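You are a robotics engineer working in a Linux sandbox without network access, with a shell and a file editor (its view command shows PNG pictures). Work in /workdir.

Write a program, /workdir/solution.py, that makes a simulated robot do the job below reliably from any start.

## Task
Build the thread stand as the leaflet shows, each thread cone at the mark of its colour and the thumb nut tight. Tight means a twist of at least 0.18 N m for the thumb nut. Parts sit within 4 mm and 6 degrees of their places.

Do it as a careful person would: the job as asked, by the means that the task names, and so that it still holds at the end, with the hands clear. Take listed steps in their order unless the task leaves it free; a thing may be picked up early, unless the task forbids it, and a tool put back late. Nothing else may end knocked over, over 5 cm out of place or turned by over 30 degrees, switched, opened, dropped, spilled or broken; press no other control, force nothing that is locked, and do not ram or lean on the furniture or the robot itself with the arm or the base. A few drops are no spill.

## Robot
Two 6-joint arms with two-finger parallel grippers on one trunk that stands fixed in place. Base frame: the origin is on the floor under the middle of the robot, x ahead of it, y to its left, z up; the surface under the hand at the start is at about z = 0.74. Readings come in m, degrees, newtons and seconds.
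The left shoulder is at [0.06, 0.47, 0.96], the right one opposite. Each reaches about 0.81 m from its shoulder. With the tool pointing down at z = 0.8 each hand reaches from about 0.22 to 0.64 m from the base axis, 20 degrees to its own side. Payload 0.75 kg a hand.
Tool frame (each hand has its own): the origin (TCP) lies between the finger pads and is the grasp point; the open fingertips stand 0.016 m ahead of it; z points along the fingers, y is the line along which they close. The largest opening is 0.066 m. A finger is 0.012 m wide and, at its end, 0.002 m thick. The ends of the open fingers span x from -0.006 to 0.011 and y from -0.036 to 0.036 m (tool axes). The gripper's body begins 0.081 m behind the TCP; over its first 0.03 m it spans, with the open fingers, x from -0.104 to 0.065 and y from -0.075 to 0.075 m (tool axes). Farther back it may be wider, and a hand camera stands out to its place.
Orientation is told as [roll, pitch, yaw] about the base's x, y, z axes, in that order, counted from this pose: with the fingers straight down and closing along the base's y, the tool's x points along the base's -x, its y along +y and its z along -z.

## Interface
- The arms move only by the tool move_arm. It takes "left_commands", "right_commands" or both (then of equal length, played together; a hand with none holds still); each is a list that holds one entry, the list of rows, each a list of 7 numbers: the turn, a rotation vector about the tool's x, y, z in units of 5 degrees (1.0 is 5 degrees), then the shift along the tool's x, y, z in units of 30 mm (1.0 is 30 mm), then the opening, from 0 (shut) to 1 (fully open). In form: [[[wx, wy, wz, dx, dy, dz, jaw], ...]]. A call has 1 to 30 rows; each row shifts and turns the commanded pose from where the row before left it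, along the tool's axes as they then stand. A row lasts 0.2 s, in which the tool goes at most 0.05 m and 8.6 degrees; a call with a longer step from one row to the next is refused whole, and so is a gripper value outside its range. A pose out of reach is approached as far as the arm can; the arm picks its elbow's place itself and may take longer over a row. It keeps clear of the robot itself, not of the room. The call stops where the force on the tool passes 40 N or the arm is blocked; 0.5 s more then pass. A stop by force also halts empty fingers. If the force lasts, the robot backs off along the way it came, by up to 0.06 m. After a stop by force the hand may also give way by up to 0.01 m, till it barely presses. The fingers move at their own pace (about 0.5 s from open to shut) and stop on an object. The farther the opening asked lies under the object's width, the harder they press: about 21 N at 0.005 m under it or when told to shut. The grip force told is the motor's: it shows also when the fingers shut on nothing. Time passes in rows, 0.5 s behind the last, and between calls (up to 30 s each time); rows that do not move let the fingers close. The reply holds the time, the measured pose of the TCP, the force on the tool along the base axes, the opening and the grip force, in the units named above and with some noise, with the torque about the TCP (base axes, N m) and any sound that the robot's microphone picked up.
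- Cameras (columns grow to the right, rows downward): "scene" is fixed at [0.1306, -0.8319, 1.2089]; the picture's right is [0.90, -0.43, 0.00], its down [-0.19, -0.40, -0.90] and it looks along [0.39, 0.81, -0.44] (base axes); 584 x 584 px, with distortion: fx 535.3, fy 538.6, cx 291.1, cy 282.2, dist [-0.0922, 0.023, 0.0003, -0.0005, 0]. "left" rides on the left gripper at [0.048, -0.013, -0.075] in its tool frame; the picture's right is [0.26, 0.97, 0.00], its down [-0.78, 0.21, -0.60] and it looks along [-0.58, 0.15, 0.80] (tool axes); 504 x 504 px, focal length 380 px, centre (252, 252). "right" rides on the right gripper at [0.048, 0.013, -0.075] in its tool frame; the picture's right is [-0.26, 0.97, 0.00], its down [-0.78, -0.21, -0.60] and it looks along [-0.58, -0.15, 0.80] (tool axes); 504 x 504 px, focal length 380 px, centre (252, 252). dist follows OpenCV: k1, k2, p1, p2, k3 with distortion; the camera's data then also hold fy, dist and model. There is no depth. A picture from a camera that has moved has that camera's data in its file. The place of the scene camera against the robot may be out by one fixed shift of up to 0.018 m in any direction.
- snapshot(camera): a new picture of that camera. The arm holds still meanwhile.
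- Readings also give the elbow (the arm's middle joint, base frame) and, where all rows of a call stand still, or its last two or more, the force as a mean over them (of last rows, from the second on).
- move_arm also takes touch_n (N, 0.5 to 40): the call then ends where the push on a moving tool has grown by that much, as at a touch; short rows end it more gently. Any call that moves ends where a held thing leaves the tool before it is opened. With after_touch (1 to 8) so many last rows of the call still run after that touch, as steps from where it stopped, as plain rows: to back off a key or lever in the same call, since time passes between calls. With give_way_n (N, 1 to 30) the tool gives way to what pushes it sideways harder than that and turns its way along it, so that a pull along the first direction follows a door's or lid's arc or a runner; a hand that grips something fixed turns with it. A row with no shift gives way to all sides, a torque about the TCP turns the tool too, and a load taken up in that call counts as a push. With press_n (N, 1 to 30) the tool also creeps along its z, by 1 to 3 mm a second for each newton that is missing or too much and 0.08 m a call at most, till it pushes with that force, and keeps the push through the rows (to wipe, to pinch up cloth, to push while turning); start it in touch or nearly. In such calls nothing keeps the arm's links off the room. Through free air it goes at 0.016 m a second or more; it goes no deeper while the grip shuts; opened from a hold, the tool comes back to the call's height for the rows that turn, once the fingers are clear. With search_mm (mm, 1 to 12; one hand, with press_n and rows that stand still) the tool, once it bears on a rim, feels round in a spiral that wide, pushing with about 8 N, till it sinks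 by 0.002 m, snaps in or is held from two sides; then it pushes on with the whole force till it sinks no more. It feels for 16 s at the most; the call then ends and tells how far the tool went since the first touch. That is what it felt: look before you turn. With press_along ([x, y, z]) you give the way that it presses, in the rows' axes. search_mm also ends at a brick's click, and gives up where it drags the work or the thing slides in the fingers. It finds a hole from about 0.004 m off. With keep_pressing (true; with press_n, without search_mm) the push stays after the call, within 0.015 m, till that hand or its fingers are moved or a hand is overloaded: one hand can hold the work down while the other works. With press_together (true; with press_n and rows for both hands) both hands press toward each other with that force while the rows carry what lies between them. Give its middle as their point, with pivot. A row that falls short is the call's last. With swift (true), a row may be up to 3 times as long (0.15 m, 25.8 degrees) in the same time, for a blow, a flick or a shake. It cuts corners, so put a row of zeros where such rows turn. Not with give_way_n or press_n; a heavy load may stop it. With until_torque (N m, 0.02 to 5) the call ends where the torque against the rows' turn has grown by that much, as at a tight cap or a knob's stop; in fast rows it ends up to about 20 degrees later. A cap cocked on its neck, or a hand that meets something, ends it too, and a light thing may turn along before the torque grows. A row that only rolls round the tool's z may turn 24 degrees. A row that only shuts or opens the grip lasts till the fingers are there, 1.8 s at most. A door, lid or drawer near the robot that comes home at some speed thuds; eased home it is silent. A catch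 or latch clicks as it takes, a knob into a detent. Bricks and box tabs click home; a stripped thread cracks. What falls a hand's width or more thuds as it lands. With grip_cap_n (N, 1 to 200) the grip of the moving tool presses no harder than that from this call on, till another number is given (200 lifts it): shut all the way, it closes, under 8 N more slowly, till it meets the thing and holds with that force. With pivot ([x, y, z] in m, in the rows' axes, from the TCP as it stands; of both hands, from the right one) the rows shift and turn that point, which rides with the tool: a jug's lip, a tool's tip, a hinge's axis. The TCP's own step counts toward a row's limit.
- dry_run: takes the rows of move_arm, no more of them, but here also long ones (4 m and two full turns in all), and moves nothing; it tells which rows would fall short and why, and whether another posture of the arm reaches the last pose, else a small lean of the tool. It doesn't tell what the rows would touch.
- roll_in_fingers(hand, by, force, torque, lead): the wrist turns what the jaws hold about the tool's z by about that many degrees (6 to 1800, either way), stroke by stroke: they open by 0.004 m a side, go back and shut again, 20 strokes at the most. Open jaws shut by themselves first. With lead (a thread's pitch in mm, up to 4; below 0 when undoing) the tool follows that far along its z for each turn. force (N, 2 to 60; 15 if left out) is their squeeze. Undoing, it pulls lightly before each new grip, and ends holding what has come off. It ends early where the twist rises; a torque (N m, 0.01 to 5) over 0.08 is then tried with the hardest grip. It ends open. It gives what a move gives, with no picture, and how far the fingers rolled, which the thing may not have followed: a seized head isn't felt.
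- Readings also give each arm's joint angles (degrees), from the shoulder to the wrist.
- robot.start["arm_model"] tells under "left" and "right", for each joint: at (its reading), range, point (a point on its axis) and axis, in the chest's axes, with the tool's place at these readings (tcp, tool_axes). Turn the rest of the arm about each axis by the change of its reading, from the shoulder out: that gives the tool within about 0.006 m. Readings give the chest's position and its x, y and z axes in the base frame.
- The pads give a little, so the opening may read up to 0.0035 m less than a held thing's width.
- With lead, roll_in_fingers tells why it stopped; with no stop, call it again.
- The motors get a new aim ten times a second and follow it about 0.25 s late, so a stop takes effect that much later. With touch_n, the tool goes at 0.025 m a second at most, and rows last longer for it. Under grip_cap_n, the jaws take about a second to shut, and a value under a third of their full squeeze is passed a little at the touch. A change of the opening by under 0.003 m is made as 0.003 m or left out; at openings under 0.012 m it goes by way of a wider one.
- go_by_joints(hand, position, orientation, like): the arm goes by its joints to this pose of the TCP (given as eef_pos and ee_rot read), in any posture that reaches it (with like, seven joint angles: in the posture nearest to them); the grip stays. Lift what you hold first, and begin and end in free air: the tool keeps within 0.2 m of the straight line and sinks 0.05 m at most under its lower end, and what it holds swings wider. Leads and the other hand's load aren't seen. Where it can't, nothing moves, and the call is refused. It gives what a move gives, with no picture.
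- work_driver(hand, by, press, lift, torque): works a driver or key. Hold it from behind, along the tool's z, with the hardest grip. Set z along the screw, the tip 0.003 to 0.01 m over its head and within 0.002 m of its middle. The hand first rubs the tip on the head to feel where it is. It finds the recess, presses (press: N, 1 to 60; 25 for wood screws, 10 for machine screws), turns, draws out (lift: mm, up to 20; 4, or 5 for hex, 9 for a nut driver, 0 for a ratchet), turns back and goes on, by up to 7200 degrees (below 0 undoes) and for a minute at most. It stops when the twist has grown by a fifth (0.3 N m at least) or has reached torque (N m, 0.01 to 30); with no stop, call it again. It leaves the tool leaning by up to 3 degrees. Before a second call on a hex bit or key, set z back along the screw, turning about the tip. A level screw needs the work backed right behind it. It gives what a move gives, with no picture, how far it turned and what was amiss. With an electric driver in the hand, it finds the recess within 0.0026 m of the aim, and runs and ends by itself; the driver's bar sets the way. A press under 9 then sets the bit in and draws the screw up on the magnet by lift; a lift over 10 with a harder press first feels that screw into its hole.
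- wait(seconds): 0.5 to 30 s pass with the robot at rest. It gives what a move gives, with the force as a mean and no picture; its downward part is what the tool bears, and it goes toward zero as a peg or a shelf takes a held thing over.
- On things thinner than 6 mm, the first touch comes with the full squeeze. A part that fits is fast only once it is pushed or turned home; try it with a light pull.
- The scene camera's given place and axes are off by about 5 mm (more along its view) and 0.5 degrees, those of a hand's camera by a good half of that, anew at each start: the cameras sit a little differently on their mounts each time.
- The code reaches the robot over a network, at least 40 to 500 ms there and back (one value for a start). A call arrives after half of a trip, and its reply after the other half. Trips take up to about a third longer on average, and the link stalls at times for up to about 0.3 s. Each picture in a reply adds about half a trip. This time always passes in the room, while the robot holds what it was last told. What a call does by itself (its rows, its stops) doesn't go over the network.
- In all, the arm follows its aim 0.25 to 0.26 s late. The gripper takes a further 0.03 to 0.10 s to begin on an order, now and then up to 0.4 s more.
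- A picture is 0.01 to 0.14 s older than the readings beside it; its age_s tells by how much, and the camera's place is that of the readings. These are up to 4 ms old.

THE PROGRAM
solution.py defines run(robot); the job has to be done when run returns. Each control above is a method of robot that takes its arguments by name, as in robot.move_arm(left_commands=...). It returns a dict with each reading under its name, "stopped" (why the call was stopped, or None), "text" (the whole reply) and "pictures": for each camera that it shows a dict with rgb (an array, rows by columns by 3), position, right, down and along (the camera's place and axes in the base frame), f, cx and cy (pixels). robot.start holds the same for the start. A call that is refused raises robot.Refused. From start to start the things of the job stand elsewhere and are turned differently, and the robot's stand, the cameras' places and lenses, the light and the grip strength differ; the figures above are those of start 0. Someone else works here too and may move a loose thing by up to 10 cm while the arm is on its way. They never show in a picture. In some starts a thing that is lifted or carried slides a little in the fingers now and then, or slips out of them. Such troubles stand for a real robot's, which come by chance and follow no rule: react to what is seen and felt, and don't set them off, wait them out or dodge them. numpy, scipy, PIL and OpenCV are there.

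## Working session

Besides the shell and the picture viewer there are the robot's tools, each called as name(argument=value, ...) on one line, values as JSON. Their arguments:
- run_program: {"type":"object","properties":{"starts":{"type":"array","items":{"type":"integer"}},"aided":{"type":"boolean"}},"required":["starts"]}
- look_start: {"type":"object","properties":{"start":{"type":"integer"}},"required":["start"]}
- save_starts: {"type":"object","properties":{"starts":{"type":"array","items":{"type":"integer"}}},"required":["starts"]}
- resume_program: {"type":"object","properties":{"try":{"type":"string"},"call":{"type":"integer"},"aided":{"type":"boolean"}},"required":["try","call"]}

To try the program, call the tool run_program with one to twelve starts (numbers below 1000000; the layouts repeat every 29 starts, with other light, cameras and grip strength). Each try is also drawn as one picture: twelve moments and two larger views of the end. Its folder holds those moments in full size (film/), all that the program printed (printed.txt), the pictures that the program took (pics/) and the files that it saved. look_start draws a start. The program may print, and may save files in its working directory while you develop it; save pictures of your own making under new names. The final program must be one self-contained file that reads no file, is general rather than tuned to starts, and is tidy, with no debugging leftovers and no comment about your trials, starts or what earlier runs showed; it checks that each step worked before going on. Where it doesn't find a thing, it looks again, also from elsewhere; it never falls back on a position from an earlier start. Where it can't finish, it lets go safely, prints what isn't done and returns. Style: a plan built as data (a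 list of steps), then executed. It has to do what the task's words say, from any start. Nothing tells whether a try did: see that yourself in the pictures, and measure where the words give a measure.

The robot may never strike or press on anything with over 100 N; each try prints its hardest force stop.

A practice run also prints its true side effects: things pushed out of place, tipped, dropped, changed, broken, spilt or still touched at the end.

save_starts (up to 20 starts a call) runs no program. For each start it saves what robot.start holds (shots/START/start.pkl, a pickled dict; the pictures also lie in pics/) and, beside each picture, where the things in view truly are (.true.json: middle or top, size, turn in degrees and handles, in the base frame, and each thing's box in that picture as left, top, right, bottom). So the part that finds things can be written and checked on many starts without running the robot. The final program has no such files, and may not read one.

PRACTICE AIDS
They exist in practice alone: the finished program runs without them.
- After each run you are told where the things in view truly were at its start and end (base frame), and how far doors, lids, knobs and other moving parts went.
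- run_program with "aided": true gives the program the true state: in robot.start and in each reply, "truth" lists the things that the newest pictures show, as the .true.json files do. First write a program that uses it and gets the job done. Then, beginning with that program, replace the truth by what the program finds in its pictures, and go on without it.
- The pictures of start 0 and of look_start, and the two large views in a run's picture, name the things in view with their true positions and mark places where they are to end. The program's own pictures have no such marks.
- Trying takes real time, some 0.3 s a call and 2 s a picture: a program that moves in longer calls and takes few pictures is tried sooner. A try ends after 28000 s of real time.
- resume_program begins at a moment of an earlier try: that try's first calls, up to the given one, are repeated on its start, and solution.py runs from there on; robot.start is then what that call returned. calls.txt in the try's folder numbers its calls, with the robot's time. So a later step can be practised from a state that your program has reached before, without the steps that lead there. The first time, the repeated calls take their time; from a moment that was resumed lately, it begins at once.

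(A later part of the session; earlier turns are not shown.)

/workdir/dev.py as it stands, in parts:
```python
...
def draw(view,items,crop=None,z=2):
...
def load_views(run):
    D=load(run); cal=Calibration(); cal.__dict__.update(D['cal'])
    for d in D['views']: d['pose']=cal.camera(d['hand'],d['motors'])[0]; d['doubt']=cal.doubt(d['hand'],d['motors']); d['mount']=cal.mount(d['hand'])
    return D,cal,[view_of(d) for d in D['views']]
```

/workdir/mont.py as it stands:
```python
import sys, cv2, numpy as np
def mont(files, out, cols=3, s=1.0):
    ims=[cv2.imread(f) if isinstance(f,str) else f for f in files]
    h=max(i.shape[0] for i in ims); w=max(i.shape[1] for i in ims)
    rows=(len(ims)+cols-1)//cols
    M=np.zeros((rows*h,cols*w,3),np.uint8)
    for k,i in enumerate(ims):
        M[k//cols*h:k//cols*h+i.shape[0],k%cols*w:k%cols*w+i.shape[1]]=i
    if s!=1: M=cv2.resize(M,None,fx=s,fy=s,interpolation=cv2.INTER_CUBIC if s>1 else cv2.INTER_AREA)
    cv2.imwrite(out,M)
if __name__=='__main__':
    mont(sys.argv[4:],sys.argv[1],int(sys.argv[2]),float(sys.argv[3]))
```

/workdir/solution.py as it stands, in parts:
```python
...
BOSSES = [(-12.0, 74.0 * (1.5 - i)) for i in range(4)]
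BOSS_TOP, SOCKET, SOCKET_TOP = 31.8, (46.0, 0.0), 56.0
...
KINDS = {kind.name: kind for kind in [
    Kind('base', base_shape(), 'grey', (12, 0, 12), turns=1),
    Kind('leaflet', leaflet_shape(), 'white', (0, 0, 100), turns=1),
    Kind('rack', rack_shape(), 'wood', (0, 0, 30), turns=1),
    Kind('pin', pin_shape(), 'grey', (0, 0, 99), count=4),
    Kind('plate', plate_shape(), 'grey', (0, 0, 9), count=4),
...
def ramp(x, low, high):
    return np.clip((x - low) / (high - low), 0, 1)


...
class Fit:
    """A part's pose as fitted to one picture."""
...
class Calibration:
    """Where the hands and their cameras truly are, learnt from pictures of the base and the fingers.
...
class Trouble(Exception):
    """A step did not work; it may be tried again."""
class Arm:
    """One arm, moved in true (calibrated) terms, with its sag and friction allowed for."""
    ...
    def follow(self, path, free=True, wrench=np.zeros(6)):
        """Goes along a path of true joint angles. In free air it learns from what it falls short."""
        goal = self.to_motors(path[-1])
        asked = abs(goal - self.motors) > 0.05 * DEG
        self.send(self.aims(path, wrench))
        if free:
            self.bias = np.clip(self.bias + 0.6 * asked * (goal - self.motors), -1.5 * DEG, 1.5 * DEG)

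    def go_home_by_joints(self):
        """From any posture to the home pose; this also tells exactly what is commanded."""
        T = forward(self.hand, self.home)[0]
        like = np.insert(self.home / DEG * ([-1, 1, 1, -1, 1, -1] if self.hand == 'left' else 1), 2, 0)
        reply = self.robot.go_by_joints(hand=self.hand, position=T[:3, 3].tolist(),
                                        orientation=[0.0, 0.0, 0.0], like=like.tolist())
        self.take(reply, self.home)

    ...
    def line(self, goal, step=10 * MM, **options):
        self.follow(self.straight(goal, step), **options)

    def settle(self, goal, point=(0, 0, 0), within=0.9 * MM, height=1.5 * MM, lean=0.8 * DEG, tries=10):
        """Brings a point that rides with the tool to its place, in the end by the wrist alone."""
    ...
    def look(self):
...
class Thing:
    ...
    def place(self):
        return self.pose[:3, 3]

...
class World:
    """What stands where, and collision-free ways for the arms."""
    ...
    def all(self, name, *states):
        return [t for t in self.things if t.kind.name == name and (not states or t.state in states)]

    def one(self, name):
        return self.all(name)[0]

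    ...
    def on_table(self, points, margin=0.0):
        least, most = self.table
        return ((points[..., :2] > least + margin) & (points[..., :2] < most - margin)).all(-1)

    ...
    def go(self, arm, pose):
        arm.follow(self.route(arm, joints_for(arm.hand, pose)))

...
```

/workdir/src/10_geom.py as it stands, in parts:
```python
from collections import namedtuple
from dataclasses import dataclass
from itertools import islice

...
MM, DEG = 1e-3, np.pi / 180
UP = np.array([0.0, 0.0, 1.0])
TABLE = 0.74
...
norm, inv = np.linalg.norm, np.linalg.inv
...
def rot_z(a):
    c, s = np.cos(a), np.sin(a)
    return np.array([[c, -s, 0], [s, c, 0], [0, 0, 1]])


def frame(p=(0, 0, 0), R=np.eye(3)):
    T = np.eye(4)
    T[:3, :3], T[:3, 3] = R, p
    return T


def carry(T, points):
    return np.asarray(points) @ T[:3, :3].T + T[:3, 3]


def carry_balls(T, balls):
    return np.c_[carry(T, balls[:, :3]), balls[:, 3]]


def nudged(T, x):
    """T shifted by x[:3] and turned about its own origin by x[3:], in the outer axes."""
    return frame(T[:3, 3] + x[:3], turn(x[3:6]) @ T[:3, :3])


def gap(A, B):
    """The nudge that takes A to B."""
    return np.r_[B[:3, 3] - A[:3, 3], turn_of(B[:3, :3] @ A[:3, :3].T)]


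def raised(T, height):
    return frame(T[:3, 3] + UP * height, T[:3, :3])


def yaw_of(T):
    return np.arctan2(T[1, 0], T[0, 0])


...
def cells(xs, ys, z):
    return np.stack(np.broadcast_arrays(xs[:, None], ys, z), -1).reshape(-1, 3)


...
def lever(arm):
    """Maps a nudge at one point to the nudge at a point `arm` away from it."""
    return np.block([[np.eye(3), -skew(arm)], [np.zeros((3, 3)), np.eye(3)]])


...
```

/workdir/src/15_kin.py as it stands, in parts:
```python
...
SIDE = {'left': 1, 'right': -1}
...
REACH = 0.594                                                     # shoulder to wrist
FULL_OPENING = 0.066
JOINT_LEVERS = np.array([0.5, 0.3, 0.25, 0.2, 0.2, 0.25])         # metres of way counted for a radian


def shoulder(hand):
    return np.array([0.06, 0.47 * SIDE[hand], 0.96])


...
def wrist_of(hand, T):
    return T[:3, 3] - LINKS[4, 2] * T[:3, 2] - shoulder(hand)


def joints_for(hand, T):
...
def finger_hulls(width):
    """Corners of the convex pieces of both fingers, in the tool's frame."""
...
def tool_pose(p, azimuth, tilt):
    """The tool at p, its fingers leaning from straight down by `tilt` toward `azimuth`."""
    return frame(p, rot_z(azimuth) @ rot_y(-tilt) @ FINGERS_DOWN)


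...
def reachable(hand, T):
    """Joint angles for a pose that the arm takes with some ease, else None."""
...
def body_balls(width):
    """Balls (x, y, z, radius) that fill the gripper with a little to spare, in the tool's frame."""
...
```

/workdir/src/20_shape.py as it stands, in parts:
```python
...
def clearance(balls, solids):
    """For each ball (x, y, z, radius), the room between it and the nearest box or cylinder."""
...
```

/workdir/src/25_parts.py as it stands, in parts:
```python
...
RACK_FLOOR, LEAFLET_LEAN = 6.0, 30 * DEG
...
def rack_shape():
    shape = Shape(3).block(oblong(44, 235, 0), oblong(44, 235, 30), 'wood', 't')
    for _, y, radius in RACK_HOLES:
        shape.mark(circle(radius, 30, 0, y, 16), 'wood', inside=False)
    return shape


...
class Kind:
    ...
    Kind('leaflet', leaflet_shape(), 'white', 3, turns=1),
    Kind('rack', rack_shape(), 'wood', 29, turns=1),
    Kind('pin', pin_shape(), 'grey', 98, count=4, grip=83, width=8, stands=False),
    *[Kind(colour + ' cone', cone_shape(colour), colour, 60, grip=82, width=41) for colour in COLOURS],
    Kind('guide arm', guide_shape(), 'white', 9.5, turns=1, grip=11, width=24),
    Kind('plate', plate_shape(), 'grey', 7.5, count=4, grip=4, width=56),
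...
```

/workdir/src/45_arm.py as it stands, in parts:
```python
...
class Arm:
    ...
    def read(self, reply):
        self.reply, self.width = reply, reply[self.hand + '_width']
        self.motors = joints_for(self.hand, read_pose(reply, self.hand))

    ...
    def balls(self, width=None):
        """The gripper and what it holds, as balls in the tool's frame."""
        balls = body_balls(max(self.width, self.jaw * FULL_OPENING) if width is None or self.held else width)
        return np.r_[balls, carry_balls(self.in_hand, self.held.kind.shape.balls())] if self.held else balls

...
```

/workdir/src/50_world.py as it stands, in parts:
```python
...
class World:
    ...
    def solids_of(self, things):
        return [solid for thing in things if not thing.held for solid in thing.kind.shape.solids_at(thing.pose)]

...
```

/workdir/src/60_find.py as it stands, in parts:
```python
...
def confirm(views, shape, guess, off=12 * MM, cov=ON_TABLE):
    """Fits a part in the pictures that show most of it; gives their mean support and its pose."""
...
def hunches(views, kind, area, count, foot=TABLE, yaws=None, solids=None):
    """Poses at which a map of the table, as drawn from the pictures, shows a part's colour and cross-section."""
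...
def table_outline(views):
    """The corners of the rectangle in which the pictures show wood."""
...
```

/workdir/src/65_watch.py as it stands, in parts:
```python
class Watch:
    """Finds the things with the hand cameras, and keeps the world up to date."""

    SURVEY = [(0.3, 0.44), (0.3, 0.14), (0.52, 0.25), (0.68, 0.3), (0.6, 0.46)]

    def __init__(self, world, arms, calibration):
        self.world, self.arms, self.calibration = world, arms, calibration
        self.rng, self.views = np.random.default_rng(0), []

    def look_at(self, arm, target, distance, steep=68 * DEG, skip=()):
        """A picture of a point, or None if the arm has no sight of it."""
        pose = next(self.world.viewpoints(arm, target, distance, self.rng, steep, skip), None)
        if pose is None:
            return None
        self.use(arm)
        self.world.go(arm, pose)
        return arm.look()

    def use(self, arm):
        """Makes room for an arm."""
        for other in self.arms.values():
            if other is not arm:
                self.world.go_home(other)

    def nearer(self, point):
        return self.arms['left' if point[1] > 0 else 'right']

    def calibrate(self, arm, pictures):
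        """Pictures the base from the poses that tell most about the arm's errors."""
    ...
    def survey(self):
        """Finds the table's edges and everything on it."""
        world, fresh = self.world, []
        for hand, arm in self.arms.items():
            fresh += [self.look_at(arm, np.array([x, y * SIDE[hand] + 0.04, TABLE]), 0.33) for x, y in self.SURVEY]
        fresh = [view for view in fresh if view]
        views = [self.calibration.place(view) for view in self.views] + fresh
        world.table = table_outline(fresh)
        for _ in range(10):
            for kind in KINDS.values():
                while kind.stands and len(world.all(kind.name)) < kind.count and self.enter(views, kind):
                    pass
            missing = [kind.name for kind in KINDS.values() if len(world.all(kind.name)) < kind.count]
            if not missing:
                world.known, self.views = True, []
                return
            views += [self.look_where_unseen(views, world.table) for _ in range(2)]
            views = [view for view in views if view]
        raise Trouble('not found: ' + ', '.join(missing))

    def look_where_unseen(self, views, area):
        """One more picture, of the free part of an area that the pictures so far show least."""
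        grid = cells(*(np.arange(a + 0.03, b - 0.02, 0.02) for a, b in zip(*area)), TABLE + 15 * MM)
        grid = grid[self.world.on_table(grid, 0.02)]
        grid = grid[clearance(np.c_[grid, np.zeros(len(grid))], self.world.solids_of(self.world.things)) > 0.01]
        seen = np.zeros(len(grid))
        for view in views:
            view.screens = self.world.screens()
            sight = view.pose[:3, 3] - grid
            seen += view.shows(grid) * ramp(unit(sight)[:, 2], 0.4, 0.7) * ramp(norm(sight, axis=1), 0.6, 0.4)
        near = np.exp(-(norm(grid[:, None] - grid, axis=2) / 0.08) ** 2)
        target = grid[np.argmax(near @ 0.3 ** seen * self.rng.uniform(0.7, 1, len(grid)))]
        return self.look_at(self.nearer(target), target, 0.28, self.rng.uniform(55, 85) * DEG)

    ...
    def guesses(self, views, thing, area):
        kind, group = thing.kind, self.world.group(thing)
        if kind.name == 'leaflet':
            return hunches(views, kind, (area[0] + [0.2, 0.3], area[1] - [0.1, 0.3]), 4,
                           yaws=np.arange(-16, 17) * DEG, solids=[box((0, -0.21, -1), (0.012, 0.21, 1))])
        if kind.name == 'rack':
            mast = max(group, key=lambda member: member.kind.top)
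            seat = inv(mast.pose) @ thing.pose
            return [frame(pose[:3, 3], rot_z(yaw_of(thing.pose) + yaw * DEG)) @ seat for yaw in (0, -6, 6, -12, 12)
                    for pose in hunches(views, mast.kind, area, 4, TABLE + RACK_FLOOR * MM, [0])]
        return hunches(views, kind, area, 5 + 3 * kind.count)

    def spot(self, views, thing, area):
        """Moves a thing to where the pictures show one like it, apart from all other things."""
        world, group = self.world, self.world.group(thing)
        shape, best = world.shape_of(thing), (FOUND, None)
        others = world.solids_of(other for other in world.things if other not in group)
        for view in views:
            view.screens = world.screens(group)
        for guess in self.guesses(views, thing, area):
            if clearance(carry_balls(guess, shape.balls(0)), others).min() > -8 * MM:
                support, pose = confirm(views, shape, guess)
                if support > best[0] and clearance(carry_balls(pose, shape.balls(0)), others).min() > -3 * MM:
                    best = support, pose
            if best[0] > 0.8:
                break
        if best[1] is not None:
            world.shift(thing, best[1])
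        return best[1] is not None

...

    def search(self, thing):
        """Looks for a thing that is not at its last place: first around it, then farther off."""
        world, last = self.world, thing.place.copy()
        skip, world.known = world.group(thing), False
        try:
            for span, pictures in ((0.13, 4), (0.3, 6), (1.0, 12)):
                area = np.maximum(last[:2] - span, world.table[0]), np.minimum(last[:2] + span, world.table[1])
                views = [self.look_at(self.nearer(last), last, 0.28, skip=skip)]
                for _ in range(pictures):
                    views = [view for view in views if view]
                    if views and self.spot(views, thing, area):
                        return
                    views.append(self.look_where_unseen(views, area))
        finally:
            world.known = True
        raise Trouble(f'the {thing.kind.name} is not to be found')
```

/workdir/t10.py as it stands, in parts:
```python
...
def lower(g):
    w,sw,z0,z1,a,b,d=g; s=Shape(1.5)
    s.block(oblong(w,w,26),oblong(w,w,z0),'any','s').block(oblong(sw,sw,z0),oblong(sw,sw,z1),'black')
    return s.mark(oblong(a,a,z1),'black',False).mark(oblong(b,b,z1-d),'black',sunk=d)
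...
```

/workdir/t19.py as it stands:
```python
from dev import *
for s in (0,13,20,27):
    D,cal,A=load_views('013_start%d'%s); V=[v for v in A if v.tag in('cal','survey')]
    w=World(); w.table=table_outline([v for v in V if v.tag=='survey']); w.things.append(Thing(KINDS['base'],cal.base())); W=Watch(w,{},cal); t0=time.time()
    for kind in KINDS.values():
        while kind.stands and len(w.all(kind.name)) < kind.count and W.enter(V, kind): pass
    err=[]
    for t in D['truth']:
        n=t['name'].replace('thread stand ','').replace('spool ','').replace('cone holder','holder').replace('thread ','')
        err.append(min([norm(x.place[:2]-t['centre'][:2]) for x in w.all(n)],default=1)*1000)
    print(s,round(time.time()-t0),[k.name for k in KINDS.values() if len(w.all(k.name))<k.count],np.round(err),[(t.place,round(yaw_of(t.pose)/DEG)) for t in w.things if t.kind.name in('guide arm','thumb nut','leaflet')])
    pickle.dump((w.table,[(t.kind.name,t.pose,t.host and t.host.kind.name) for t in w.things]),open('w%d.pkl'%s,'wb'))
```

```bash
cd /workdir; python - <<'E'
s=open('src/65_watch.py').read()
s=s.replace('''        for guess in self.guesses(views, thing, area):
            if clearance(carry_balls(guess, shape.balls(0)), others).min() > -8 * MM:
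                support, pose = confirm(views, shape, guess)
                if support > best[0] and clearance(carry_balls(pose, shape.balls(0)), others).min() > -3 * MM:
''','''        core = np.array([[*solid.pose[:3, 3], solid.half.min() / 2] for solid in shape.solids])
        for guess in self.guesses(views, thing, area):
            if clearance(carry_balls(guess, core), others).min() > 0:
                support, pose = confirm(views, shape, guess)
                if support > best[0] and clearance(carry_balls(pose, core), others).min() > 0:
''')
open('src/65_watch.py','w').write(s)
E
python t19.py; cat > t20.py <<'E'
from dev import *
D,cal,A=load_views('013_start27'); V=[v for v in A if v.tag in('cal','survey')]
mont([draw(v,[],z=1) for v in V if v.tag=='survey'][5:],'v/a.png',5,.7)
area=table_outline([v for v in V if v.tag=='survey'])
print([T[:3,3] for T in hunches(V,KINDS['lower mast'],area,6,TABLE+.006,[0])],[t['centre'] for t in D['truth'] if 'pin' in t['name']])
E
python t20.py
```

```text
0 26 [] [3. 4. 4. 5. 7. 4. 2. 7. 4. 3. 6. 5. 7. 7. 9. 5.] [(array([0.542, 0.028, 0.739]), 0), (array([0.217, 0.111, 0.74 ]), -164), (array([ 0.435, -0.4  ,  0.74 ]), 0)]
13 19 [] [3. 3. 2. 3. 5. 2. 2. 4. 4. 2. 3. 5. 5. 2. 2. 3.] [(array([0.647, 0.048, 0.74 ]), 0), (array([0.346, 0.054, 0.74 ]), -177), (array([ 0.628, -0.472,  0.74 ]), 0)]
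20 17 [] [3. 4. 4. 3. 4. 4. 2. 2. 3. 5. 2. 3. 3. 5. 2. 5.] [(array([0.698, 0.091, 0.74 ]), 0), (array([0.468, 0.096, 0.74 ]), -3), (array([ 0.515, -0.373,  0.74 ]), 0)]
27 22 ['rack', 'pin', 'lower mast', 'upper mast'] [   4. 1000.    4.    4. 1000.    3.    4.    7. 1000.    4.    2.    3. 1000.    3.    7.    5.] [(array([0.605, 0.032, 0.74 ]), -1), (array([0.376, 0.042, 0.74 ]), -1), (array([ 0.417, -0.327,  0.74 ]), 0)]
[array([ 0.249, -0.158,  0.746]), array([0.684, 0.274, 0.746]), array([ 0.54 , -0.368,  0.746]), array([0.714, 0.241, 0.746]), array([0.603, 0.274, 0.746]), array([0.702, 0.259, 0.746])] [[0.557, -0.165, 0.796], [0.558, -0.2, 0.796], [0.558, -0.235, 0.796], [0.558, -0.27, 0.796]]
```

View /workdir/v/a.png

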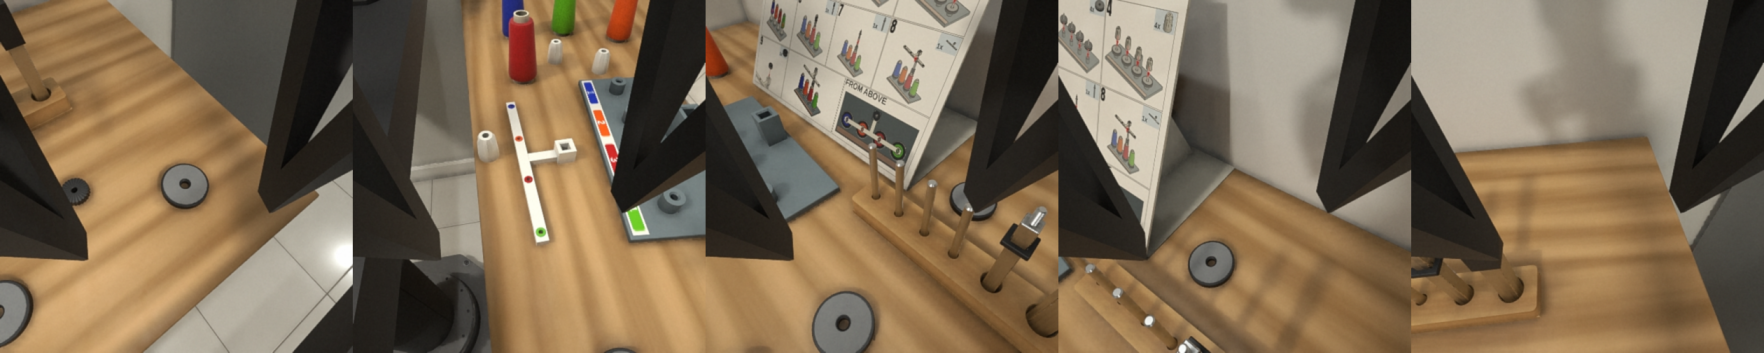

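```bash
cd /workdir; python - <<'E'
s=open('src/65_watch.py').read()
s=s.replace("SURVEY = [(0.3, 0.44), (0.3, 0.14), (0.52, 0.25), (0.68, 0.3), (0.6, 0.46)]","SURVEY = [(0.33, 0.14, 0), (0.33, 0.42, 0), (0.52, 0.38, 0.08), (0.64, 0.46, 0.03), (0.68, 0.3, 0.03), (0.5, 0.24, 0)]")
s=s.replace("""            fresh += [self.look_at(arm, np.array([x, y * SIDE[hand] + 0.04, TABLE]), 0.33) for x, y in self.SURVEY]""","""            fresh += [self.look_at(arm, np.array([x, y * SIDE[hand] + 0.03, TABLE + z]), 0.33)
                      for x, y, z in self.SURVEY]""")
s=s.replace("""            missing = [kind.name for kind in KINDS.values() if len(world.all(kind.name)) < kind.count]""","""            missing = [kind for kind in KINDS.values() if len(world.all(kind.name)) < kind.count]""")
s=s.replace("views += [self.look_where_unseen(views, world.table) for _ in range(2)]\n            views = [view for view in views if view]","for kind in (missing[0], missing[-1]):\n                views += self.look_where_unseen(views, world.table, kind)")
s=s.replace("', '.join(missing))","', '.join(kind.name for kind in missing))")
s=s.replace("def look_where_unseen(self, views, area):","def look_where_unseen(self, views, area, kind):")
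s=s.replace("TABLE + 15 * MM)\n        grid = grid[self.world.on_table","TABLE + kind.level * MM)\n        grid = grid[self.world.on_table")
s=s.replace("""        return self.look_at(self.nearer(target), target, 0.28, self.rng.uniform(55, 85) * DEG)""","""        return self.look_at(self.nearer(target), target, 0.28, self.rng.uniform(55, 85) * DEG)""")
s=s.replace('''        """A picture of a point, or None if the arm has no sight of it."""''','''        """A list of one picture of a point, or an empty one if the arm has no sight of it."""''')
s=s.replace("""        if pose is None:
            return None
        self.use(arm)
        self.world.go(arm, pose)
        return arm.look()""","""        if pose is None:
            return []
        self.use(arm)
        self.world.go(arm, pose)
        return [arm.look()]""")
s=s.replace("""            fresh += [self.look_at(arm, np.array([x, y * SIDE[hand] + 0.03, TABLE + z]), 0.33)
                      for x, y, z in self.SURVEY]
        fresh = [view for view in fresh if view]
""","""            for x, y, z in self.SURVEY:
                fresh += self.look_at(arm, np.array([x, y * SIDE[hand] + 0.03, TABLE + z]), 0.33)
""")
s=s.replace("""                views = [self.look_at(self.nearer(last), last, 0.28, skip=skip)]
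                for _ in range(pictures):
                    views = [view for view in views if view]
                    if views and self.spot(views, thing, area):
                        return
                    views.append(self.look_where_unseen(views, area))""","""                views = self.look_at(self.nearer(last), last, 0.28, skip=skip)
                for _ in range(pictures):
                    if self.spot(views, thing, area):
                        return
                    views += self.look_where_unseen(views, area, thing.kind)""")
s=s.replace("""            mast = max(group, key=lambda member: member.kind.top)
            seat = inv(mast.pose) @ thing.pose
            return [frame(pose[:3, 3], rot_z(yaw_of(thing.pose) + yaw * DEG)) @ seat for yaw in (0, -6, 6, -12, 12)
                    for pose in hunches(views, mast.kind, area, 4, TABLE + RACK_FLOOR * MM, [0])]""","""            tops = [(pose[:3, 3], inv(mast.pose) @ thing.pose) for mast in group if mast.kind.paint == 'black'
                    for pose in hunches(views, mast.kind, area, 4, TABLE + RACK_FLOOR * MM, [0])]
            return [frame(p, rot_z(yaw_of(thing.pose) + yaw * DEG)) @ seat
                    for yaw in (0, -6, 6, -12, 12) for p, seat in tops]""")
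s=s.replace('''    def search(self, thing):''','''    def fit_held(self, view, arm):
        """Measures how a part sits between the fingers."""
        own = copy(view)
        own.pose, own.doubt, own.screens = self.calibration.mount(arm.hand), self.calibration.SCATTER, []
        shift = lever(arm.in_hand[:3, 3] - PAD)
        cov = shift @ np.diag(np.r_[np.array([1.5, 0.3, 2]) * MM, np.array([0.7, 3, 1]) * DEG] ** 2) @ shift.T
        fit = Fit(own, arm.held.kind.shape, arm.in_hand, cov, reaches=(10, 7, 5, 3, 2, 1.5))
        if fit.support > FOUND:
            arm.in_hand = fit.pose
        arm.held.pose = arm.pose @ arm.in_hand
        return fit.support > FOUND

    def search(self, thing):''')
open('src/65_watch.py','w').write(s)
s=open('src/25_parts.py').read()
s=s.replace("Kind('rack', rack_shape(), 'wood', 29","Kind('rack', rack_shape(), 'wood', 110").replace("turns=1, grip=11, width=24","turns=1, grip=21.5, width=24")
open('src/25_parts.py','w').write(s)
s=open('src/15_kin.py').read()
s=s.replace("FULL_OPENING = 0.066\n","FULL_OPENING = 0.066\nPAD = np.array([2.0, 0.0, 8.0]) * MM                              # where a part's axis passes the pads\n")
open('src/15_kin.py','w').write(s)
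s=open('src/10_geom.py').read()
s=s.replace("from dataclasses","from copy import copy\nfrom dataclasses")
open('src/10_geom.py','w').write(s)
E
cat > src/70_grasp.py <<'E'


# ------------------------------------------------------------------ choosing grips

TILTS = np.array([0, 10, 20, 28, 35, 42, 50, 60, 70]) * DEG
HOVER = 0.05
Grip = namedtuple('Grip', 'cost tool')


def alike(kind, pose):
    """All poses in which a part looks as it does in this one."""
    turns = kind.turns or 24
    return [pose @ frame(R=rot_z(2 * np.pi * k / turns)) for k in range(turns)]


def opening_for(kind):
    return min(kind.width * MM + 0.014, FULL_OPENING)


def tool_on(kind, pose, tilt, side):
    """The tool as it grips a part, with the fingertips just clear of the table."""
    pad = PAD * [kind.name != 'thumb nut', 1, 1]
    tool = pose @ tool_pose(UP * kind.grip * MM, side, tilt) @ frame(-pad)
    lowest = carry(tool, np.concatenate(finger_hulls(kind.width * MM)))[:, 2].min()
    return raised(tool, max(0, TABLE + 1.5 * MM - lowest))


class Planner:
    """Chooses arms, grips and places to put things down."""

    def __init__(self, world):
        self.world = world

    def easiest(self, hand, tools, lift, balls, skip):
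        """Of some tool poses, the one that the arm works at best, from there up to `lift` above it."""
        options, best = [], Grip(np.inf, None)
        for tool in tools:
            path = [reachable(hand, tool)]
            path += [reachable(hand, raised(tool, lift))] if path[0] is not None else []
            if path[-1] is not None:
                stretch = max(norm(wrist_of(hand, raised(tool, h))) for h in (0, lift))
                cost = (np.arccos(np.clip(-tool[2, 2], -1, 1)) / (30 * DEG) + abs(path[0][3]) / (50 * DEG)
                        + abs(path[0][5]) / (150 * DEG) + ramp(stretch, 0.56, REACH) + ramp(stretch, 0.3, 0.2))
                options.append((cost, tool, path))
        for cost, tool, path in sorted(options, key=lambda option: option[0]):
            if cost >= best.cost:
                break
            room = self.world.room(hand, path, balls, skip).min()
            cost += 3 * ramp(room, 9 * MM, 2 * MM) * (tool[2, 3] > TABLE + 0.03 or room < 4 * MM)
            if room > 2 * MM and cost < best.cost:
                best = Grip(cost, tool)
        return best

    def grips(self, thing, pose, lift=HOVER, only=None):
        """The best tool pose for each way (hand, tilt, side) to hold a part that has this pose."""
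        kind, grips = thing.kind, {}
        balls = body_balls(opening_for(kind))
        sides = np.arange(4 if kind.turns == 1 else 1) * np.pi / 2
        for way in only or product(SIDE, TILTS, sides):
            hand, tilt, side = way
            if norm(pose[:3, 3] - shoulder(hand)) < 0.9:
                tools = [tool_on(kind, turned, tilt, side) for turned in alike(kind, pose)]
                grip = self.easiest(hand, tools, lift, balls, [thing])
                if grip.tool is not None:
                    grips[way] = grip
        return grips

    @staticmethod
    def match(here, there):
        """The way to hold a part that suits two places best, and its cost."""
        return min(((here[way].cost + there[way].cost, way) for way in here if way in there),
                   default=(np.inf, None))

    def spots(self, thing, keep_out=()):
        """Free places for a part on the table."""
        world, kind = self.world, thing.kind
        others = world.solids_of(other for other in world.things if other is not thing) + list(keep_out)
        balls, spots = kind.shape.balls(0), []
        for p in cells(*(np.arange(a + 0.04, b - 0.03, 0.03) for a, b in zip(*world.table)), TABLE):
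            for yaw in np.arange(8 if kind.turns == 1 else 1) * np.pi / 4:
                placed = carry_balls(frame(p, rot_z(yaw)), balls)
                if norm(p - thing.place) > 0.05 and world.on_table(placed, 0.02).all():
                    room = clearance(placed, others).min()
                    if room > 0.02:
                        spots.append((frame(p, rot_z(yaw)), room))
        return spots

    def stopover(self, thing, here, there, keep_out=()):
        """A place to put a part down, and how to hold it, such that it can best be taken on from there."""
        spots, best = self.spots(thing, keep_out), (np.inf, None, None)
        for first, second in product({way[0] for way in here}, {way[0] for way in there} or SIDE):
            def bother(spot):
                far = max(norm((spot[0][:3, 3] - shoulder(hand))[:2]) for hand in (first, second))
                return max(far, 0.45) - 2 * min(spot[1], 0.05) + 0.2 * norm(spot[0][:3, 3] - thing.place)

            ways = {way for way in here if way[0] == first} | {way for way in there if way[0] == second}
            for pose, room in sorted(spots, key=bother)[:40 if thing.kind.turns == 1 else 10]:
                between = self.grips(thing, pose, only=ways)
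                cost, way = self.match(here, between)
                cost += min(self.match(between, there)[0], 20 + 20 * norm(pose[:3, 3] - shoulder(second)))
                cost += 2 * ramp(room, 0.05, 0.02)
                if cost < best[0]:
                    best = cost, pose, way
        if best[1] is None:
            raise Trouble(f'no place to put the {thing.kind.name} down')
        return best[1:]

    def release_pose(self, arm, pose, lift):
        """The tool pose at which the held part has this pose, or one like it."""
        kind = arm.held.kind
        tools = [turned @ inv(arm.in_hand) for turned in alike(kind, pose)]
        tool = self.easiest(arm.hand, tools, lift, body_balls(opening_for(kind)), [arm.held]).tool
        if tool is None:
            raise Trouble(f'the {kind.name} cannot be brought to its place as it is held')
        return tool
E
sed -i 's/^from itertools import islice/from itertools import islice, product/' src/10_geom.py
cat > src/80_work.py <<'E'


# ------------------------------------------------------------------ the work

# A part's place in the base's frame (mm): where its foot ends, where it first meets its mate, and the push (N).
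Seat = namedtuple('Seat', 'x y z entry push')


class Worker:
    """Picks parts up, puts them down and fits them."""

    HOPS = [(0, 0)] + [(r * np.cos(a), r * np.sin(a)) for r, n in ((2, 4), (3.5, 6)) for a in np.arange(n) * 2 * np.pi / n]

    def __init__(self, robot):
        self.robot, self.calibration, self.world = robot, Calibration(), World()
        self.arms = {hand: Arm(robot, hand, self.calibration) for hand in SIDE}
        self.watch, self.planner = Watch(self.world, self.arms, self.calibration), Planner(self.world)

    @property
    def base(self):
        return self.world.one('base')

    def look_around(self):
        for arm in self.arms.values():
            arm.go_home_by_joints()
        for arm in self.arms.values():
            self.watch.calibrate(arm, 6)
        self.watch.survey()

    def seat_pose(self, seat, base=None):
        return (self.base.pose if base is None else base) @ frame(np.array(seat[:3]) * MM)

    def pick(self, thing, way, tool):
        """Grips a part in the given way and lifts it."""
        world, watch, kind, arm = self.world, self.watch, thing.kind, self.arms[way[0]]
        watch.use(arm)
        arm.jaw = 1.0
        world.go(arm, raised(tool, HOVER))
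        last = thing.place.copy()
        if not watch.fit(arm.look(), thing.host or thing, 10 * MM):
            watch.search(thing.host or thing)
            raise Trouble(f'the {kind.name} was not at its place')
        tool = min((tool_on(kind, turned, *way[1:]) for turned in alike(kind, thing.pose)),
                   key=lambda option: norm(gap(option, tool)[3:]))
        arm.jaw = opening_for(kind) / FULL_OPENING
        arm.settle(raised(tool, 0.6 * HOVER), PAD, 2 * MM, 5 * MM, 2 * DEG)
        arm.line(raised(tool, 3 * MM))
        arm.settle(tool, PAD, 1.2 * MM, 1.0 * MM, 1.2 * DEG, 5)
        before = arm.pose
        arm.grip(0, 5)
        if abs(arm.width - kind.width * MM + 1.5 * MM) > 4 * MM:
            arm.grip(opening_for(kind))
            arm.line(raised(tool, HOVER))
            raise Trouble(f'the fingers missed the {kind.name}')
        arm.in_hand = inv(before) @ thing.pose
        arm.in_hand[1, 3] -= carry(arm.in_hand, UP * kind.grip * MM)[1]
        arm.held, thing.held, thing.host = thing, True, None
        arm.line(raised(arm.pose, HOVER), 6 * MM, free=False)
        return arm

    def let_go(self, arm, lift):
        thing = arm.held
        thing.pose = arm.pose @ arm.in_hand
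        arm.grip(opening_for(thing.kind), 4)
        arm.held, thing.held = None, False
        arm.line(raised(arm.pose, lift), 8 * MM)
        arm.grip(FULL_OPENING)

    def put_down(self, arm, pose):
        thing = arm.held
        self.world.go(arm, raised(self.planner.release_pose(arm, pose, HOVER), 0.6 * HOVER))
        self.watch.fit_held(arm.look(), arm)
        tool = self.planner.release_pose(arm, pose, HOVER)
        arm.settle(raised(tool, 6 * MM), arm.in_hand[:3, 3], 3 * MM, 2 * MM, 1.2 * DEG)
        arm.line(raised(tool, -1.5 * MM), 2 * MM, free=False)
        self.let_go(arm, HOVER)
        if not self.watch.fit(arm.look(), thing):
            self.watch.search(thing)

    def fetch(self, thing, pose, lift, level=False):
        """Picks a part up such that it can be brought to a pose, if need be by way of a stopover."""
        planner = self.planner
        there = {way: grip for way, grip in planner.grips(thing, pose, lift).items() if not (level and way[1])}
        for _ in range(4):
            here = planner.grips(thing, thing.pose)
            cost, way = planner.match(here, there)
            if way and (cost < 8 or not thing.kind.stands):
                return self.pick(thing, way, here[way].tool)
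            if not (here and there and thing.kind.stands):
                break
            spot, way = planner.stopover(thing, here, there)
            self.put_down(self.pick(thing, way, here[way].tool), spot)
        raise Trouble(f'the {thing.kind.name} cannot be reached')

    def hover(self, arm, seat):
        """Holds a part over its place, measures both, and gives the pose that the part is to end in."""
        depth = (seat.entry - seat.z) * MM
        tool = self.planner.release_pose(arm, self.seat_pose(seat), depth + 0.02)
        self.world.go(arm, raised(tool, depth + 0.02))
        view = arm.look()
        self.watch.fit_held(view, arm)
        self.watch.fit(view, self.base, 4 * MM)
        return self.planner.release_pose(arm, self.seat_pose(seat), depth + 0.01) @ arm.in_hand

    def thread(self, arm, pose, depth):
        """Gets the held part's foot into or onto its mate, which it meets `depth` above its end pose."""
        foot, back = arm.in_hand[:3, 3], inv(arm.in_hand)
        for hop in self.HOPS:
            over = nudged(pose, np.r_[np.array(hop) * MM, depth + 3 * MM, 0, 0, 0])
            arm.settle(over @ back, foot)
            arm.line(raised(over, -12 * MM) @ back, 2 * MM, free=False)
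            if carry(arm.pose, foot)[2] < pose[2, 3] + depth - 5.5 * MM:
                return
            arm.line(raised(over, 2 * MM) @ back, 4 * MM, free=False)
        raise Trouble(f'the {arm.held.kind.name} does not go in')

    def press(self, arm, tool, force):
        """Pushes down along the held part's axis, and lets up again."""
        wrench = np.r_[-force * UP, np.cross(tool[:3, :3] @ arm.in_hand[:3, 3], -force * UP)]
        q = joints_for(arm.hand, tool)
        arm.follow([q] * 10, False, np.r_[np.linspace(0.15, 1, 7), 1, 1, 1][:, None] * wrench)
        reached = arm.pose
        arm.follow([arm.q] * 3, False, np.array([[0.6], [0.3], [0]]) * wrench)
        return reached

    def mount(self, thing, seat):
        depth = (seat.entry - seat.z) * MM
        arm = self.fetch(thing, self.seat_pose(seat), depth + 0.025)
        pose = self.hover(arm, seat)
        self.thread(arm, pose, depth)
        tool = pose @ inv(arm.in_hand)
        arm.line(tool, 5 * MM, free=False)
        self.press(arm, tool, seat.push)
        self.let_go(arm, max(HOVER, depth + 0.02))
        thing.pose, thing.host = pose, self.base
        arm.look()
E
cat > rec.py <<'E'

import pickle,time,traceback,base64,zlib
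np.set_printoptions(precision=1,suppress=True,linewidth=200)
VIEWS=[]; TAG=['']; LOGF=open('dev.txt','w'); NC=[0]; T0=time.time()
def log(*a): print('[%d]'%NC[0],*a,file=LOGF,flush=True)
U6=np.array([MM]*3+[DEG]*3)
_look=Arm.look
def _rec(self):
    v=_look(self); w=WK[0].world
    VIEWS.append(dict(tag=TAG[0],hand=self.hand,pic=dict(v.picture,rgb=cv2.imencode('.png',v.picture['rgb'])[1]),pose=v.pose,doubt=v.doubt,width=self.width,mount=self.calibration.mount(self.hand),tool=self.pose,motors=self.motors,
      held=self.held and self.held.kind.name,in_hand=self.in_hand,things=things_of(w),call=NC[0])); v.n=len(VIEWS)-1; return v
Arm.look=_rec
WK=[None]
def things_of(w): return [(t.kind.name,t.pose,w.things.index(t.host) if t.host else -1,t.held) for t in w.things]
def dump(**k): pickle.dump(dict(views=VIEWS,cal=WK[0].calibration.__dict__,**k),open('views.pkl','wb'))
class Counting:
    def __init__(s,r): s.r=r; s.start=r.start; s.Refused=r.Refused; s.last=r.start
    def __getattr__(s,n):
        def f(**k):
            NC[0]+=1; o=getattr(s.r,n)(**k)
            if 'left_eef_pos' in o: s.last=o
            if o.get('stopped'): log('STOPPED',n,o['stopped'])
            if 'out of reach' in o.get('text',''): log('CLIPPED',o['text'][:200])
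            for l in o.get('text','').split('\n'):
                if 'sound' in l.lower() or 'heard' in l.lower(): log('SOUND',l[:200])
            return o
        return f
def save_state(name,extra=None):
    k=WK[0]; w=k.world
    S=dict(cal=k.calibration.__dict__,things=things_of(w),table=w.table,known=w.known,call=NC[0],extra=extra,
      arms={h:(a.aim,a.bias,a.jaw,w.things.index(a.held) if a.held else -1,a.in_hand,a.motors,a.width) for h,a in k.arms.items()})
    pickle.dump(S,open('state_%s.pkl'%name,'wb')); log('state',name,'t=%.0f real=%.0f'%(k.robot.last['t'],time.time()-T0))
def load_state(k,S):
    w=k.world; k.calibration.__dict__.update(S['cal']); w.table,w.known=S['table'],S['known']; NC[0]=S['call']
    w.things[:]=[Thing(KINDS[n],p,None,h) for n,p,_,h in S['things']]
    for t,(_,_,i,_) in zip(w.things,S['things']): t.host=w.things[i] if i>=0 else None
    for h,a in k.arms.items():
        a.aim,a.bias,a.jaw,i,a.in_hand,a.motors,a.width=S['arms'][h]; a.held=w.things[i] if i>=0 else None
    return S['extra']
def trace(cls,name,f):
    old=getattr(cls,name)
    def new(self,*a,**k):
        pre=f(self,None,True,*a,**k)
        try: r=old(self,*a,**k)
        except Trouble as e: log('  trouble in',name,':',e); raise
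        f(self,r,(pre,),*a,**k); return r
    setattr(cls,name,new)
FITS=[]
_fi=Fit.__init__
def _fit(self,*a,**k): _fi(self,*a,**k); FITS[:]=[self]
Fit.__init__=_fit
def t_fit(s,r,p,view,thing,*a):
    if p is True: return thing.pose
    log('  fit',thing.kind.name,'v%d'%view.n,r,'sup %.2f n %d'%(FITS[0].support,FITS[0].count),gap(p[0],FITS[0].pose)/U6)
def t_held(s,r,p,view,arm):
    if p is True: return arm.in_hand
    log('  held v%d'%view.n,r,'sup %.2f n %d'%(FITS[0].support,FITS[0].count),gap(p[0],FITS[0].pose)/U6,'sd',np.sqrt(np.diag(FITS[0].cov))/U6)
def t_pick(s,r,p,thing,way,tool):
    if p is True: TAG[0]='pick '+thing.kind.name; log('pick',thing.kind.name,way[0],'tilt %d side %d'%(round(way[1]/DEG),way[2]/DEG),thing.place/MM,'q',joints_for(way[0],tool)/DEG)
    else: log('  width %.1f'%(r.width/MM),'in hand',r.in_hand[:3,3]/MM)
def t_settle(s,r,p,goal,*a,**k):
    if p is True: return NC[0]
    log('  settle',NC[0]-p[0],'calls miss %.1f'%(r/MM),gap(s.pose,goal)/U6)
def t_line(s,r,p,goal,*a,**k):
    if p is not True: log('  line short',gap(s.pose,goal)/U6,'F',np.array(s.reply[s.hand+'_force']))
def t_press(s,r,p,arm,tool,force):
    if p is not True: log('  press',force,'short',gap(r,tool)/U6,'after',gap(arm.pose,tool)/U6)
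trace(Watch,'fit',t_fit); trace(Watch,'fit_held',t_held); trace(Worker,'pick',t_pick); trace(Arm,'settle',t_settle); trace(Arm,'line',t_line); trace(Worker,'press',t_press)
def begin(robot):
    k=WK[0]=Worker(Counting(robot))
    return k,(load_state(k,pickle.loads(zlib.decompress(base64.b64decode(STATE)))) if STATE else None)
E
cat > mk.py <<'E'
# python mk.py script.py [run state]  -> solution.py
import sys,glob,base64,zlib,pickle
src=''.join(open(f).read() for f in sorted(glob.glob('/workdir/src/*.py')))
st=''
if len(sys.argv)>2:
    f=glob.glob(f'/workdir/runs/{sys.argv[2]}*/state_{sys.argv[3]}.pkl')[0]; b=open(f,'rb').read(); st=base64.b64encode(zlib.compress(b)).decode(); print(f,'call',pickle.loads(b)['call'])
open('/workdir/solution.py','w').write(src+'\nSTATE=%r\n'%st+open('/workdir/rec.py').read()+open(sys.argv[1]).read())
compile(open('/workdir/solution.py').read(),'s','exec')
E
cat > e11.py <<'E'
def run(robot):
    k,_=begin(robot)
    try:
        k.look_around(); save_state('survey')
        log([(t.kind.name,(t.place[:2]/MM).round().tolist()) for t in k.world.things])
    except Exception: log(traceback.format_exc())
    dump()
E
python mk.py e11.py
```

```text
(no output)
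```

run_program(starts=[0,20])

```text
start 0: the program ran to its end; ended at 159 s after 61 calls; force stops 0; side effects: none; picture: runs/014_start0/film.png
truly, at the start (base frame, m): thread stand base middle [0.404, 0.038, 0.768], turned -89.0 degrees; spool pin middle [0.5, -0.165, 0.796], turned -90.0 degrees; spool plate middle [0.313, -0.411, 0.744], turned 128.0 degrees; cone holder middle [0.342, 0.342, 0.759], turned -32.0 degrees; blue thread cone middle [0.432, 0.348, 0.795], turned -121.0 degrees; spool pin middle [0.5, -0.2, 0.796], turned -90.0 degrees; spool plate middle [0.336, -0.177, 0.744], turned -97.0 degrees; cone holder middle [0.276, 0.436, 0.759], turned -101.0 degrees; orange thread cone middle [0.668, 0.305, 0.795], turned 2.0 degrees; spool pin middle [0.5, -0.235, 0.796], turned -90.0 degrees; spool plate middle [0.328, -0.287, 0.744], turned 110.0 degrees; cone holder middle [0.501, 0.436, 0.759], turned 113.0 degrees; red thread cone middle [0.452, 0.25, 0.795], turned -112.0 degrees; spool pin middle [0.5, -0.27, 0.796], turned -90.0 degrees; spool plate middle [0.687, -0.333, 0.744], turned -16.0 degrees; cone holder middle [0.252, 0.374, 0.759], turned 54.0 degrees
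truly, at the end (base frame, m): thread stand base middle [0.404, 0.038, 0.768], turned -89.0 degrees; spool pin middle [0.5, -0.165, 0.796], turned -90.0 degrees; spool plate middle [0.313, -0.411, 0.744], turned 128.0 degrees; cone holder middle [0.342, 0.342, 0.759], turned -32.0 degrees; blue thread cone middle [0.432, 0.348, 0.795], turned -121.0 degrees; spool pin middle [0.5, -0.2, 0.796], turned -90.0 degrees; spool plate middle [0.336, -0.177, 0.744], turned -97.0 degrees; cone holder middle [0.276, 0.436, 0.759], turned -101.0 degrees; orange thread cone middle [0.668, 0.305, 0.795], turned 2.0 degrees; spool pin middle [0.5, -0.235, 0.796], turned -90.0 degrees; spool plate middle [0.328, -0.287, 0.744], turned 110.0 degrees; cone holder middle [0.501, 0.436, 0.759], turned 113.0 degrees; red thread cone middle [0.452, 0.25, 0.795], turned -112.0 degrees; spool pin middle [0.5, -0.27, 0.796], turned -90.0 degrees; spool plate middle [0.687, -0.333, 0.744], turned -16.0 degrees; cone holder middle [0.252, 0.374, 0.759], turned 54.0 degrees

start 20: the program ran to its end; ended at 205 s after 61 calls; force stops 0; side effects: none; picture: runs/014_start20/film.png
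truly, at the start (base frame, m): thread stand base middle [0.582, 0.089, 0.768], turned -94.0 degrees; spool pin middle [0.685, -0.153, 0.796], turned -89.0 degrees; spool plate middle [0.45, -0.378, 0.744], turned -11.0 degrees; cone holder middle [0.454, 0.318, 0.759], turned 96.0 degrees; blue thread cone middle [0.544, 0.405, 0.795], turned -95.0 degrees; spool pin middle [0.685, -0.188, 0.796], turned -89.0 degrees; spool plate middle [0.436, -0.243, 0.744], turned -57.0 degrees; cone holder middle [0.401, 0.274, 0.759], turned -11.0 degrees; orange thread cone middle [0.625, 0.362, 0.795], turned 85.0 degrees; spool pin middle [0.686, -0.223, 0.796], turned -89.0 degrees; spool plate middle [0.412, -0.136, 0.744], turned 61.0 degrees; cone holder middle [0.504, 0.305, 0.759], turned -71.0 degrees; red thread cone middle [0.576, 0.285, 0.795], turned -173.0 degrees; spool pin middle [0.687, -0.258, 0.796], turned -89.0 degrees; spool plate middle [0.531, -0.151, 0.744], turned -176.0 degrees; cone holder middle [0.398, 0.345, 0.759], turned -69.0 degrees
truly, at the end (base frame, m): thread stand base middle [0.582, 0.089, 0.768], turned -94.0 degrees; spool pin middle [0.685, -0.153, 0.796], turned -89.0 degrees; spool plate middle [0.45, -0.378, 0.744], turned -11.0 degrees; cone holder middle [0.454, 0.318, 0.759], turned 96.0 degrees; blue thread cone middle [0.544, 0.405, 0.795], turned -95.0 degrees; spool pin middle [0.685, -0.188, 0.796], turned -89.0 degrees; spool plate middle [0.436, -0.243, 0.744], turned -57.0 degrees; cone holder middle [0.401, 0.274, 0.759], turned -11.0 degrees; orange thread cone middle [0.625, 0.362, 0.795], turned 85.0 degrees; spool pin middle [0.686, -0.223, 0.796], turned -89.0 degrees; spool plate middle [0.412, -0.136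, 0.744], turned 61.0 degrees; cone holder middle [0.504, 0.305, 0.759], turned -71.0 degrees; red thread cone middle [0.576, 0.285, 0.795], turned -173.0 degrees; spool pin middle [0.687, -0.258, 0.796], turned -89.0 degrees; spool plate middle [0.531, -0.151, 0.744], turned -176.0 degrees; cone holder middle [0.398, 0.345, 0.759], turned -69.0 degrees
```

```bash
cd /workdir; cat runs/014_start0/dev.txt runs/014_start20/dev.txt; tail -3 runs/014_start0/calls.txt | cut -c1-200
cat > e12.py <<'E'
def run(robot):
    k,_=begin(robot); w=k.world
    try:
        k.mount(w.all('pin')[0],Seat(*BOSSES[3],12,BOSS_TOP,12)); save_state('pin')
    except Exception: log(traceback.format_exc())
    dump()
E
python mk.py e12.py 014_start0 survey
```

```text
[61] state survey t=159 real=119
[61] [('base', [407.0, 36.0]), ('leaflet', [542.0, 28.0]), ('rack', [498.0, -267.0]), ('pin', [499.0, -170.0]), ('pin', [499.0, -205.0]), ('pin', [498.0, -240.0]), ('pin', [498.0, -275.0]), ('upper mast', [497.0, -315.0]), ('lower mast', [497.0, -360.0]), ('blue cone', [439.0, 345.0]), ('orange cone', [674.0, 299.0]), ('red cone', [457.0, 247.0]), ('green cone', [607.0, 379.0]), ('guide arm', [217.0, 111.0]), ('plate', [685.0, -340.0]), ('plate', [336.0, -178.0]), ('plate', [310.0, -413.0]), ('plate', [327.0, -290.0]), ('holder', [284.0, 435.0]), ('holder', [508.0, 433.0]), ('holder', [348.0, 341.0]), ('holder', [258.0, 374.0]), ('thumb nut', [436.0, -400.0])]
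[61] state survey t=204 real=136
[61] [('base', [582.0, 86.0]), ('leaflet', [697.0, 91.0]), ('rack', [683.0, -254.0]), ('pin', [682.0, -157.0]), ('pin', [682.0, -192.0]), ('pin', [683.0, -227.0]), ('pin', [683.0, -262.0]), ('upper mast', [683.0, -302.0]), ('lower mast', [684.0, -347.0]), ('blue cone', [546.0, 402.0]), ('orange cone', [627.0, 359.0]), ('red cone', [574.0, 283.0]), ('green cone', [690.0, 440.0]), ('guide arm', [468.0, 96.0]), ('plate', [530.0, -154.0]), ('plate', [434.0, -245.0]), ('plate', [446.0, -380.0]), ('plate', [410.0, -138.0]), ('holder', [403.0, 273.0]), ('holder', [506.0, 303.0]), ('holder', [456.0, 316.0]), ('holder', [399.0, 344.0]), ('thumb nut', [515.0, -374.0])]
59 153.7 s snapshot
60 158.7 s move_arm
61 158.7 s snapshot
/workdir/runs/014_start0/state_survey.pkl call 61
```

resume_program(try="014_start0", call=61)

```text
start 0: the program ran to its end; ended at 194 s after 28 calls; force stops 0; side effects: none; picture: runs/015_start0/film.png
truly, at the start (base frame, m): thread stand base middle [0.404, 0.038, 0.768], turned -89.0 degrees; spool pin middle [0.5, -0.165, 0.796], turned -90.0 degrees; spool plate middle [0.313, -0.411, 0.744], turned 128.0 degrees; cone holder middle [0.342, 0.342, 0.759], turned -32.0 degrees; blue thread cone middle [0.432, 0.348, 0.795], turned -121.0 degrees; spool pin middle [0.5, -0.2, 0.796], turned -90.0 degrees; spool plate middle [0.336, -0.177, 0.744], turned -97.0 degrees; cone holder middle [0.276, 0.436, 0.759], turned -101.0 degrees; orange thread cone middle [0.668, 0.305, 0.795], turned 2.0 degrees; spool pin middle [0.5, -0.235, 0.796], turned -90.0 degrees; spool plate middle [0.328, -0.287, 0.744], turned 110.0 degrees; cone holder middle [0.501, 0.436, 0.759], turned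 113.0 degrees; red thread cone middle [0.452, 0.25, 0.795], turned -112.0 degrees; spool pin middle [0.5, -0.27, 0.796], turned -90.0 degrees; spool plate middle [0.687, -0.333, 0.744], turned -16.0 degrees; cone holder middle [0.252, 0.374, 0.759], turned 54.0 degrees
truly, at the end (base frame, m): thread stand base middle [0.404, 0.038, 0.768], turned -89.0 degrees; spool pin middle [0.395, -0.073, 0.802], turned -106.0 degrees; spool plate middle [0.313, -0.411, 0.744], turned 128.0 degrees; cone holder middle [0.342, 0.342, 0.759], turned -32.0 degrees; blue thread cone middle [0.432, 0.348, 0.795], turned -121.0 degrees; spool pin middle [0.5, -0.2, 0.796], turned -90.0 degrees; spool plate middle [0.336, -0.177, 0.744], turned -97.0 degrees; cone holder middle [0.276, 0.436, 0.759], turned -101.0 degrees; orange thread cone middle [0.668, 0.305, 0.795], turned 2.0 degrees; spool pin middle [0.5, -0.235, 0.796], turned -90.0 degrees; spool plate middle [0.328, -0.287, 0.744], turned 110.0 degrees; cone holder middle [0.501, 0.436, 0.759], turned 113.0 degrees; red thread cone middle [0.452, 0.25, 0.795], turned -112.0 degrees; spool pin middle [0.5, -0.27, 0.796], turned -90.0 degrees; spool plate middle [0.687, -0.333, 0.744], turned -16.0 degrees; cone holder middle [0.252, 0.374, 0.759], turned 54.0 degrees
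```

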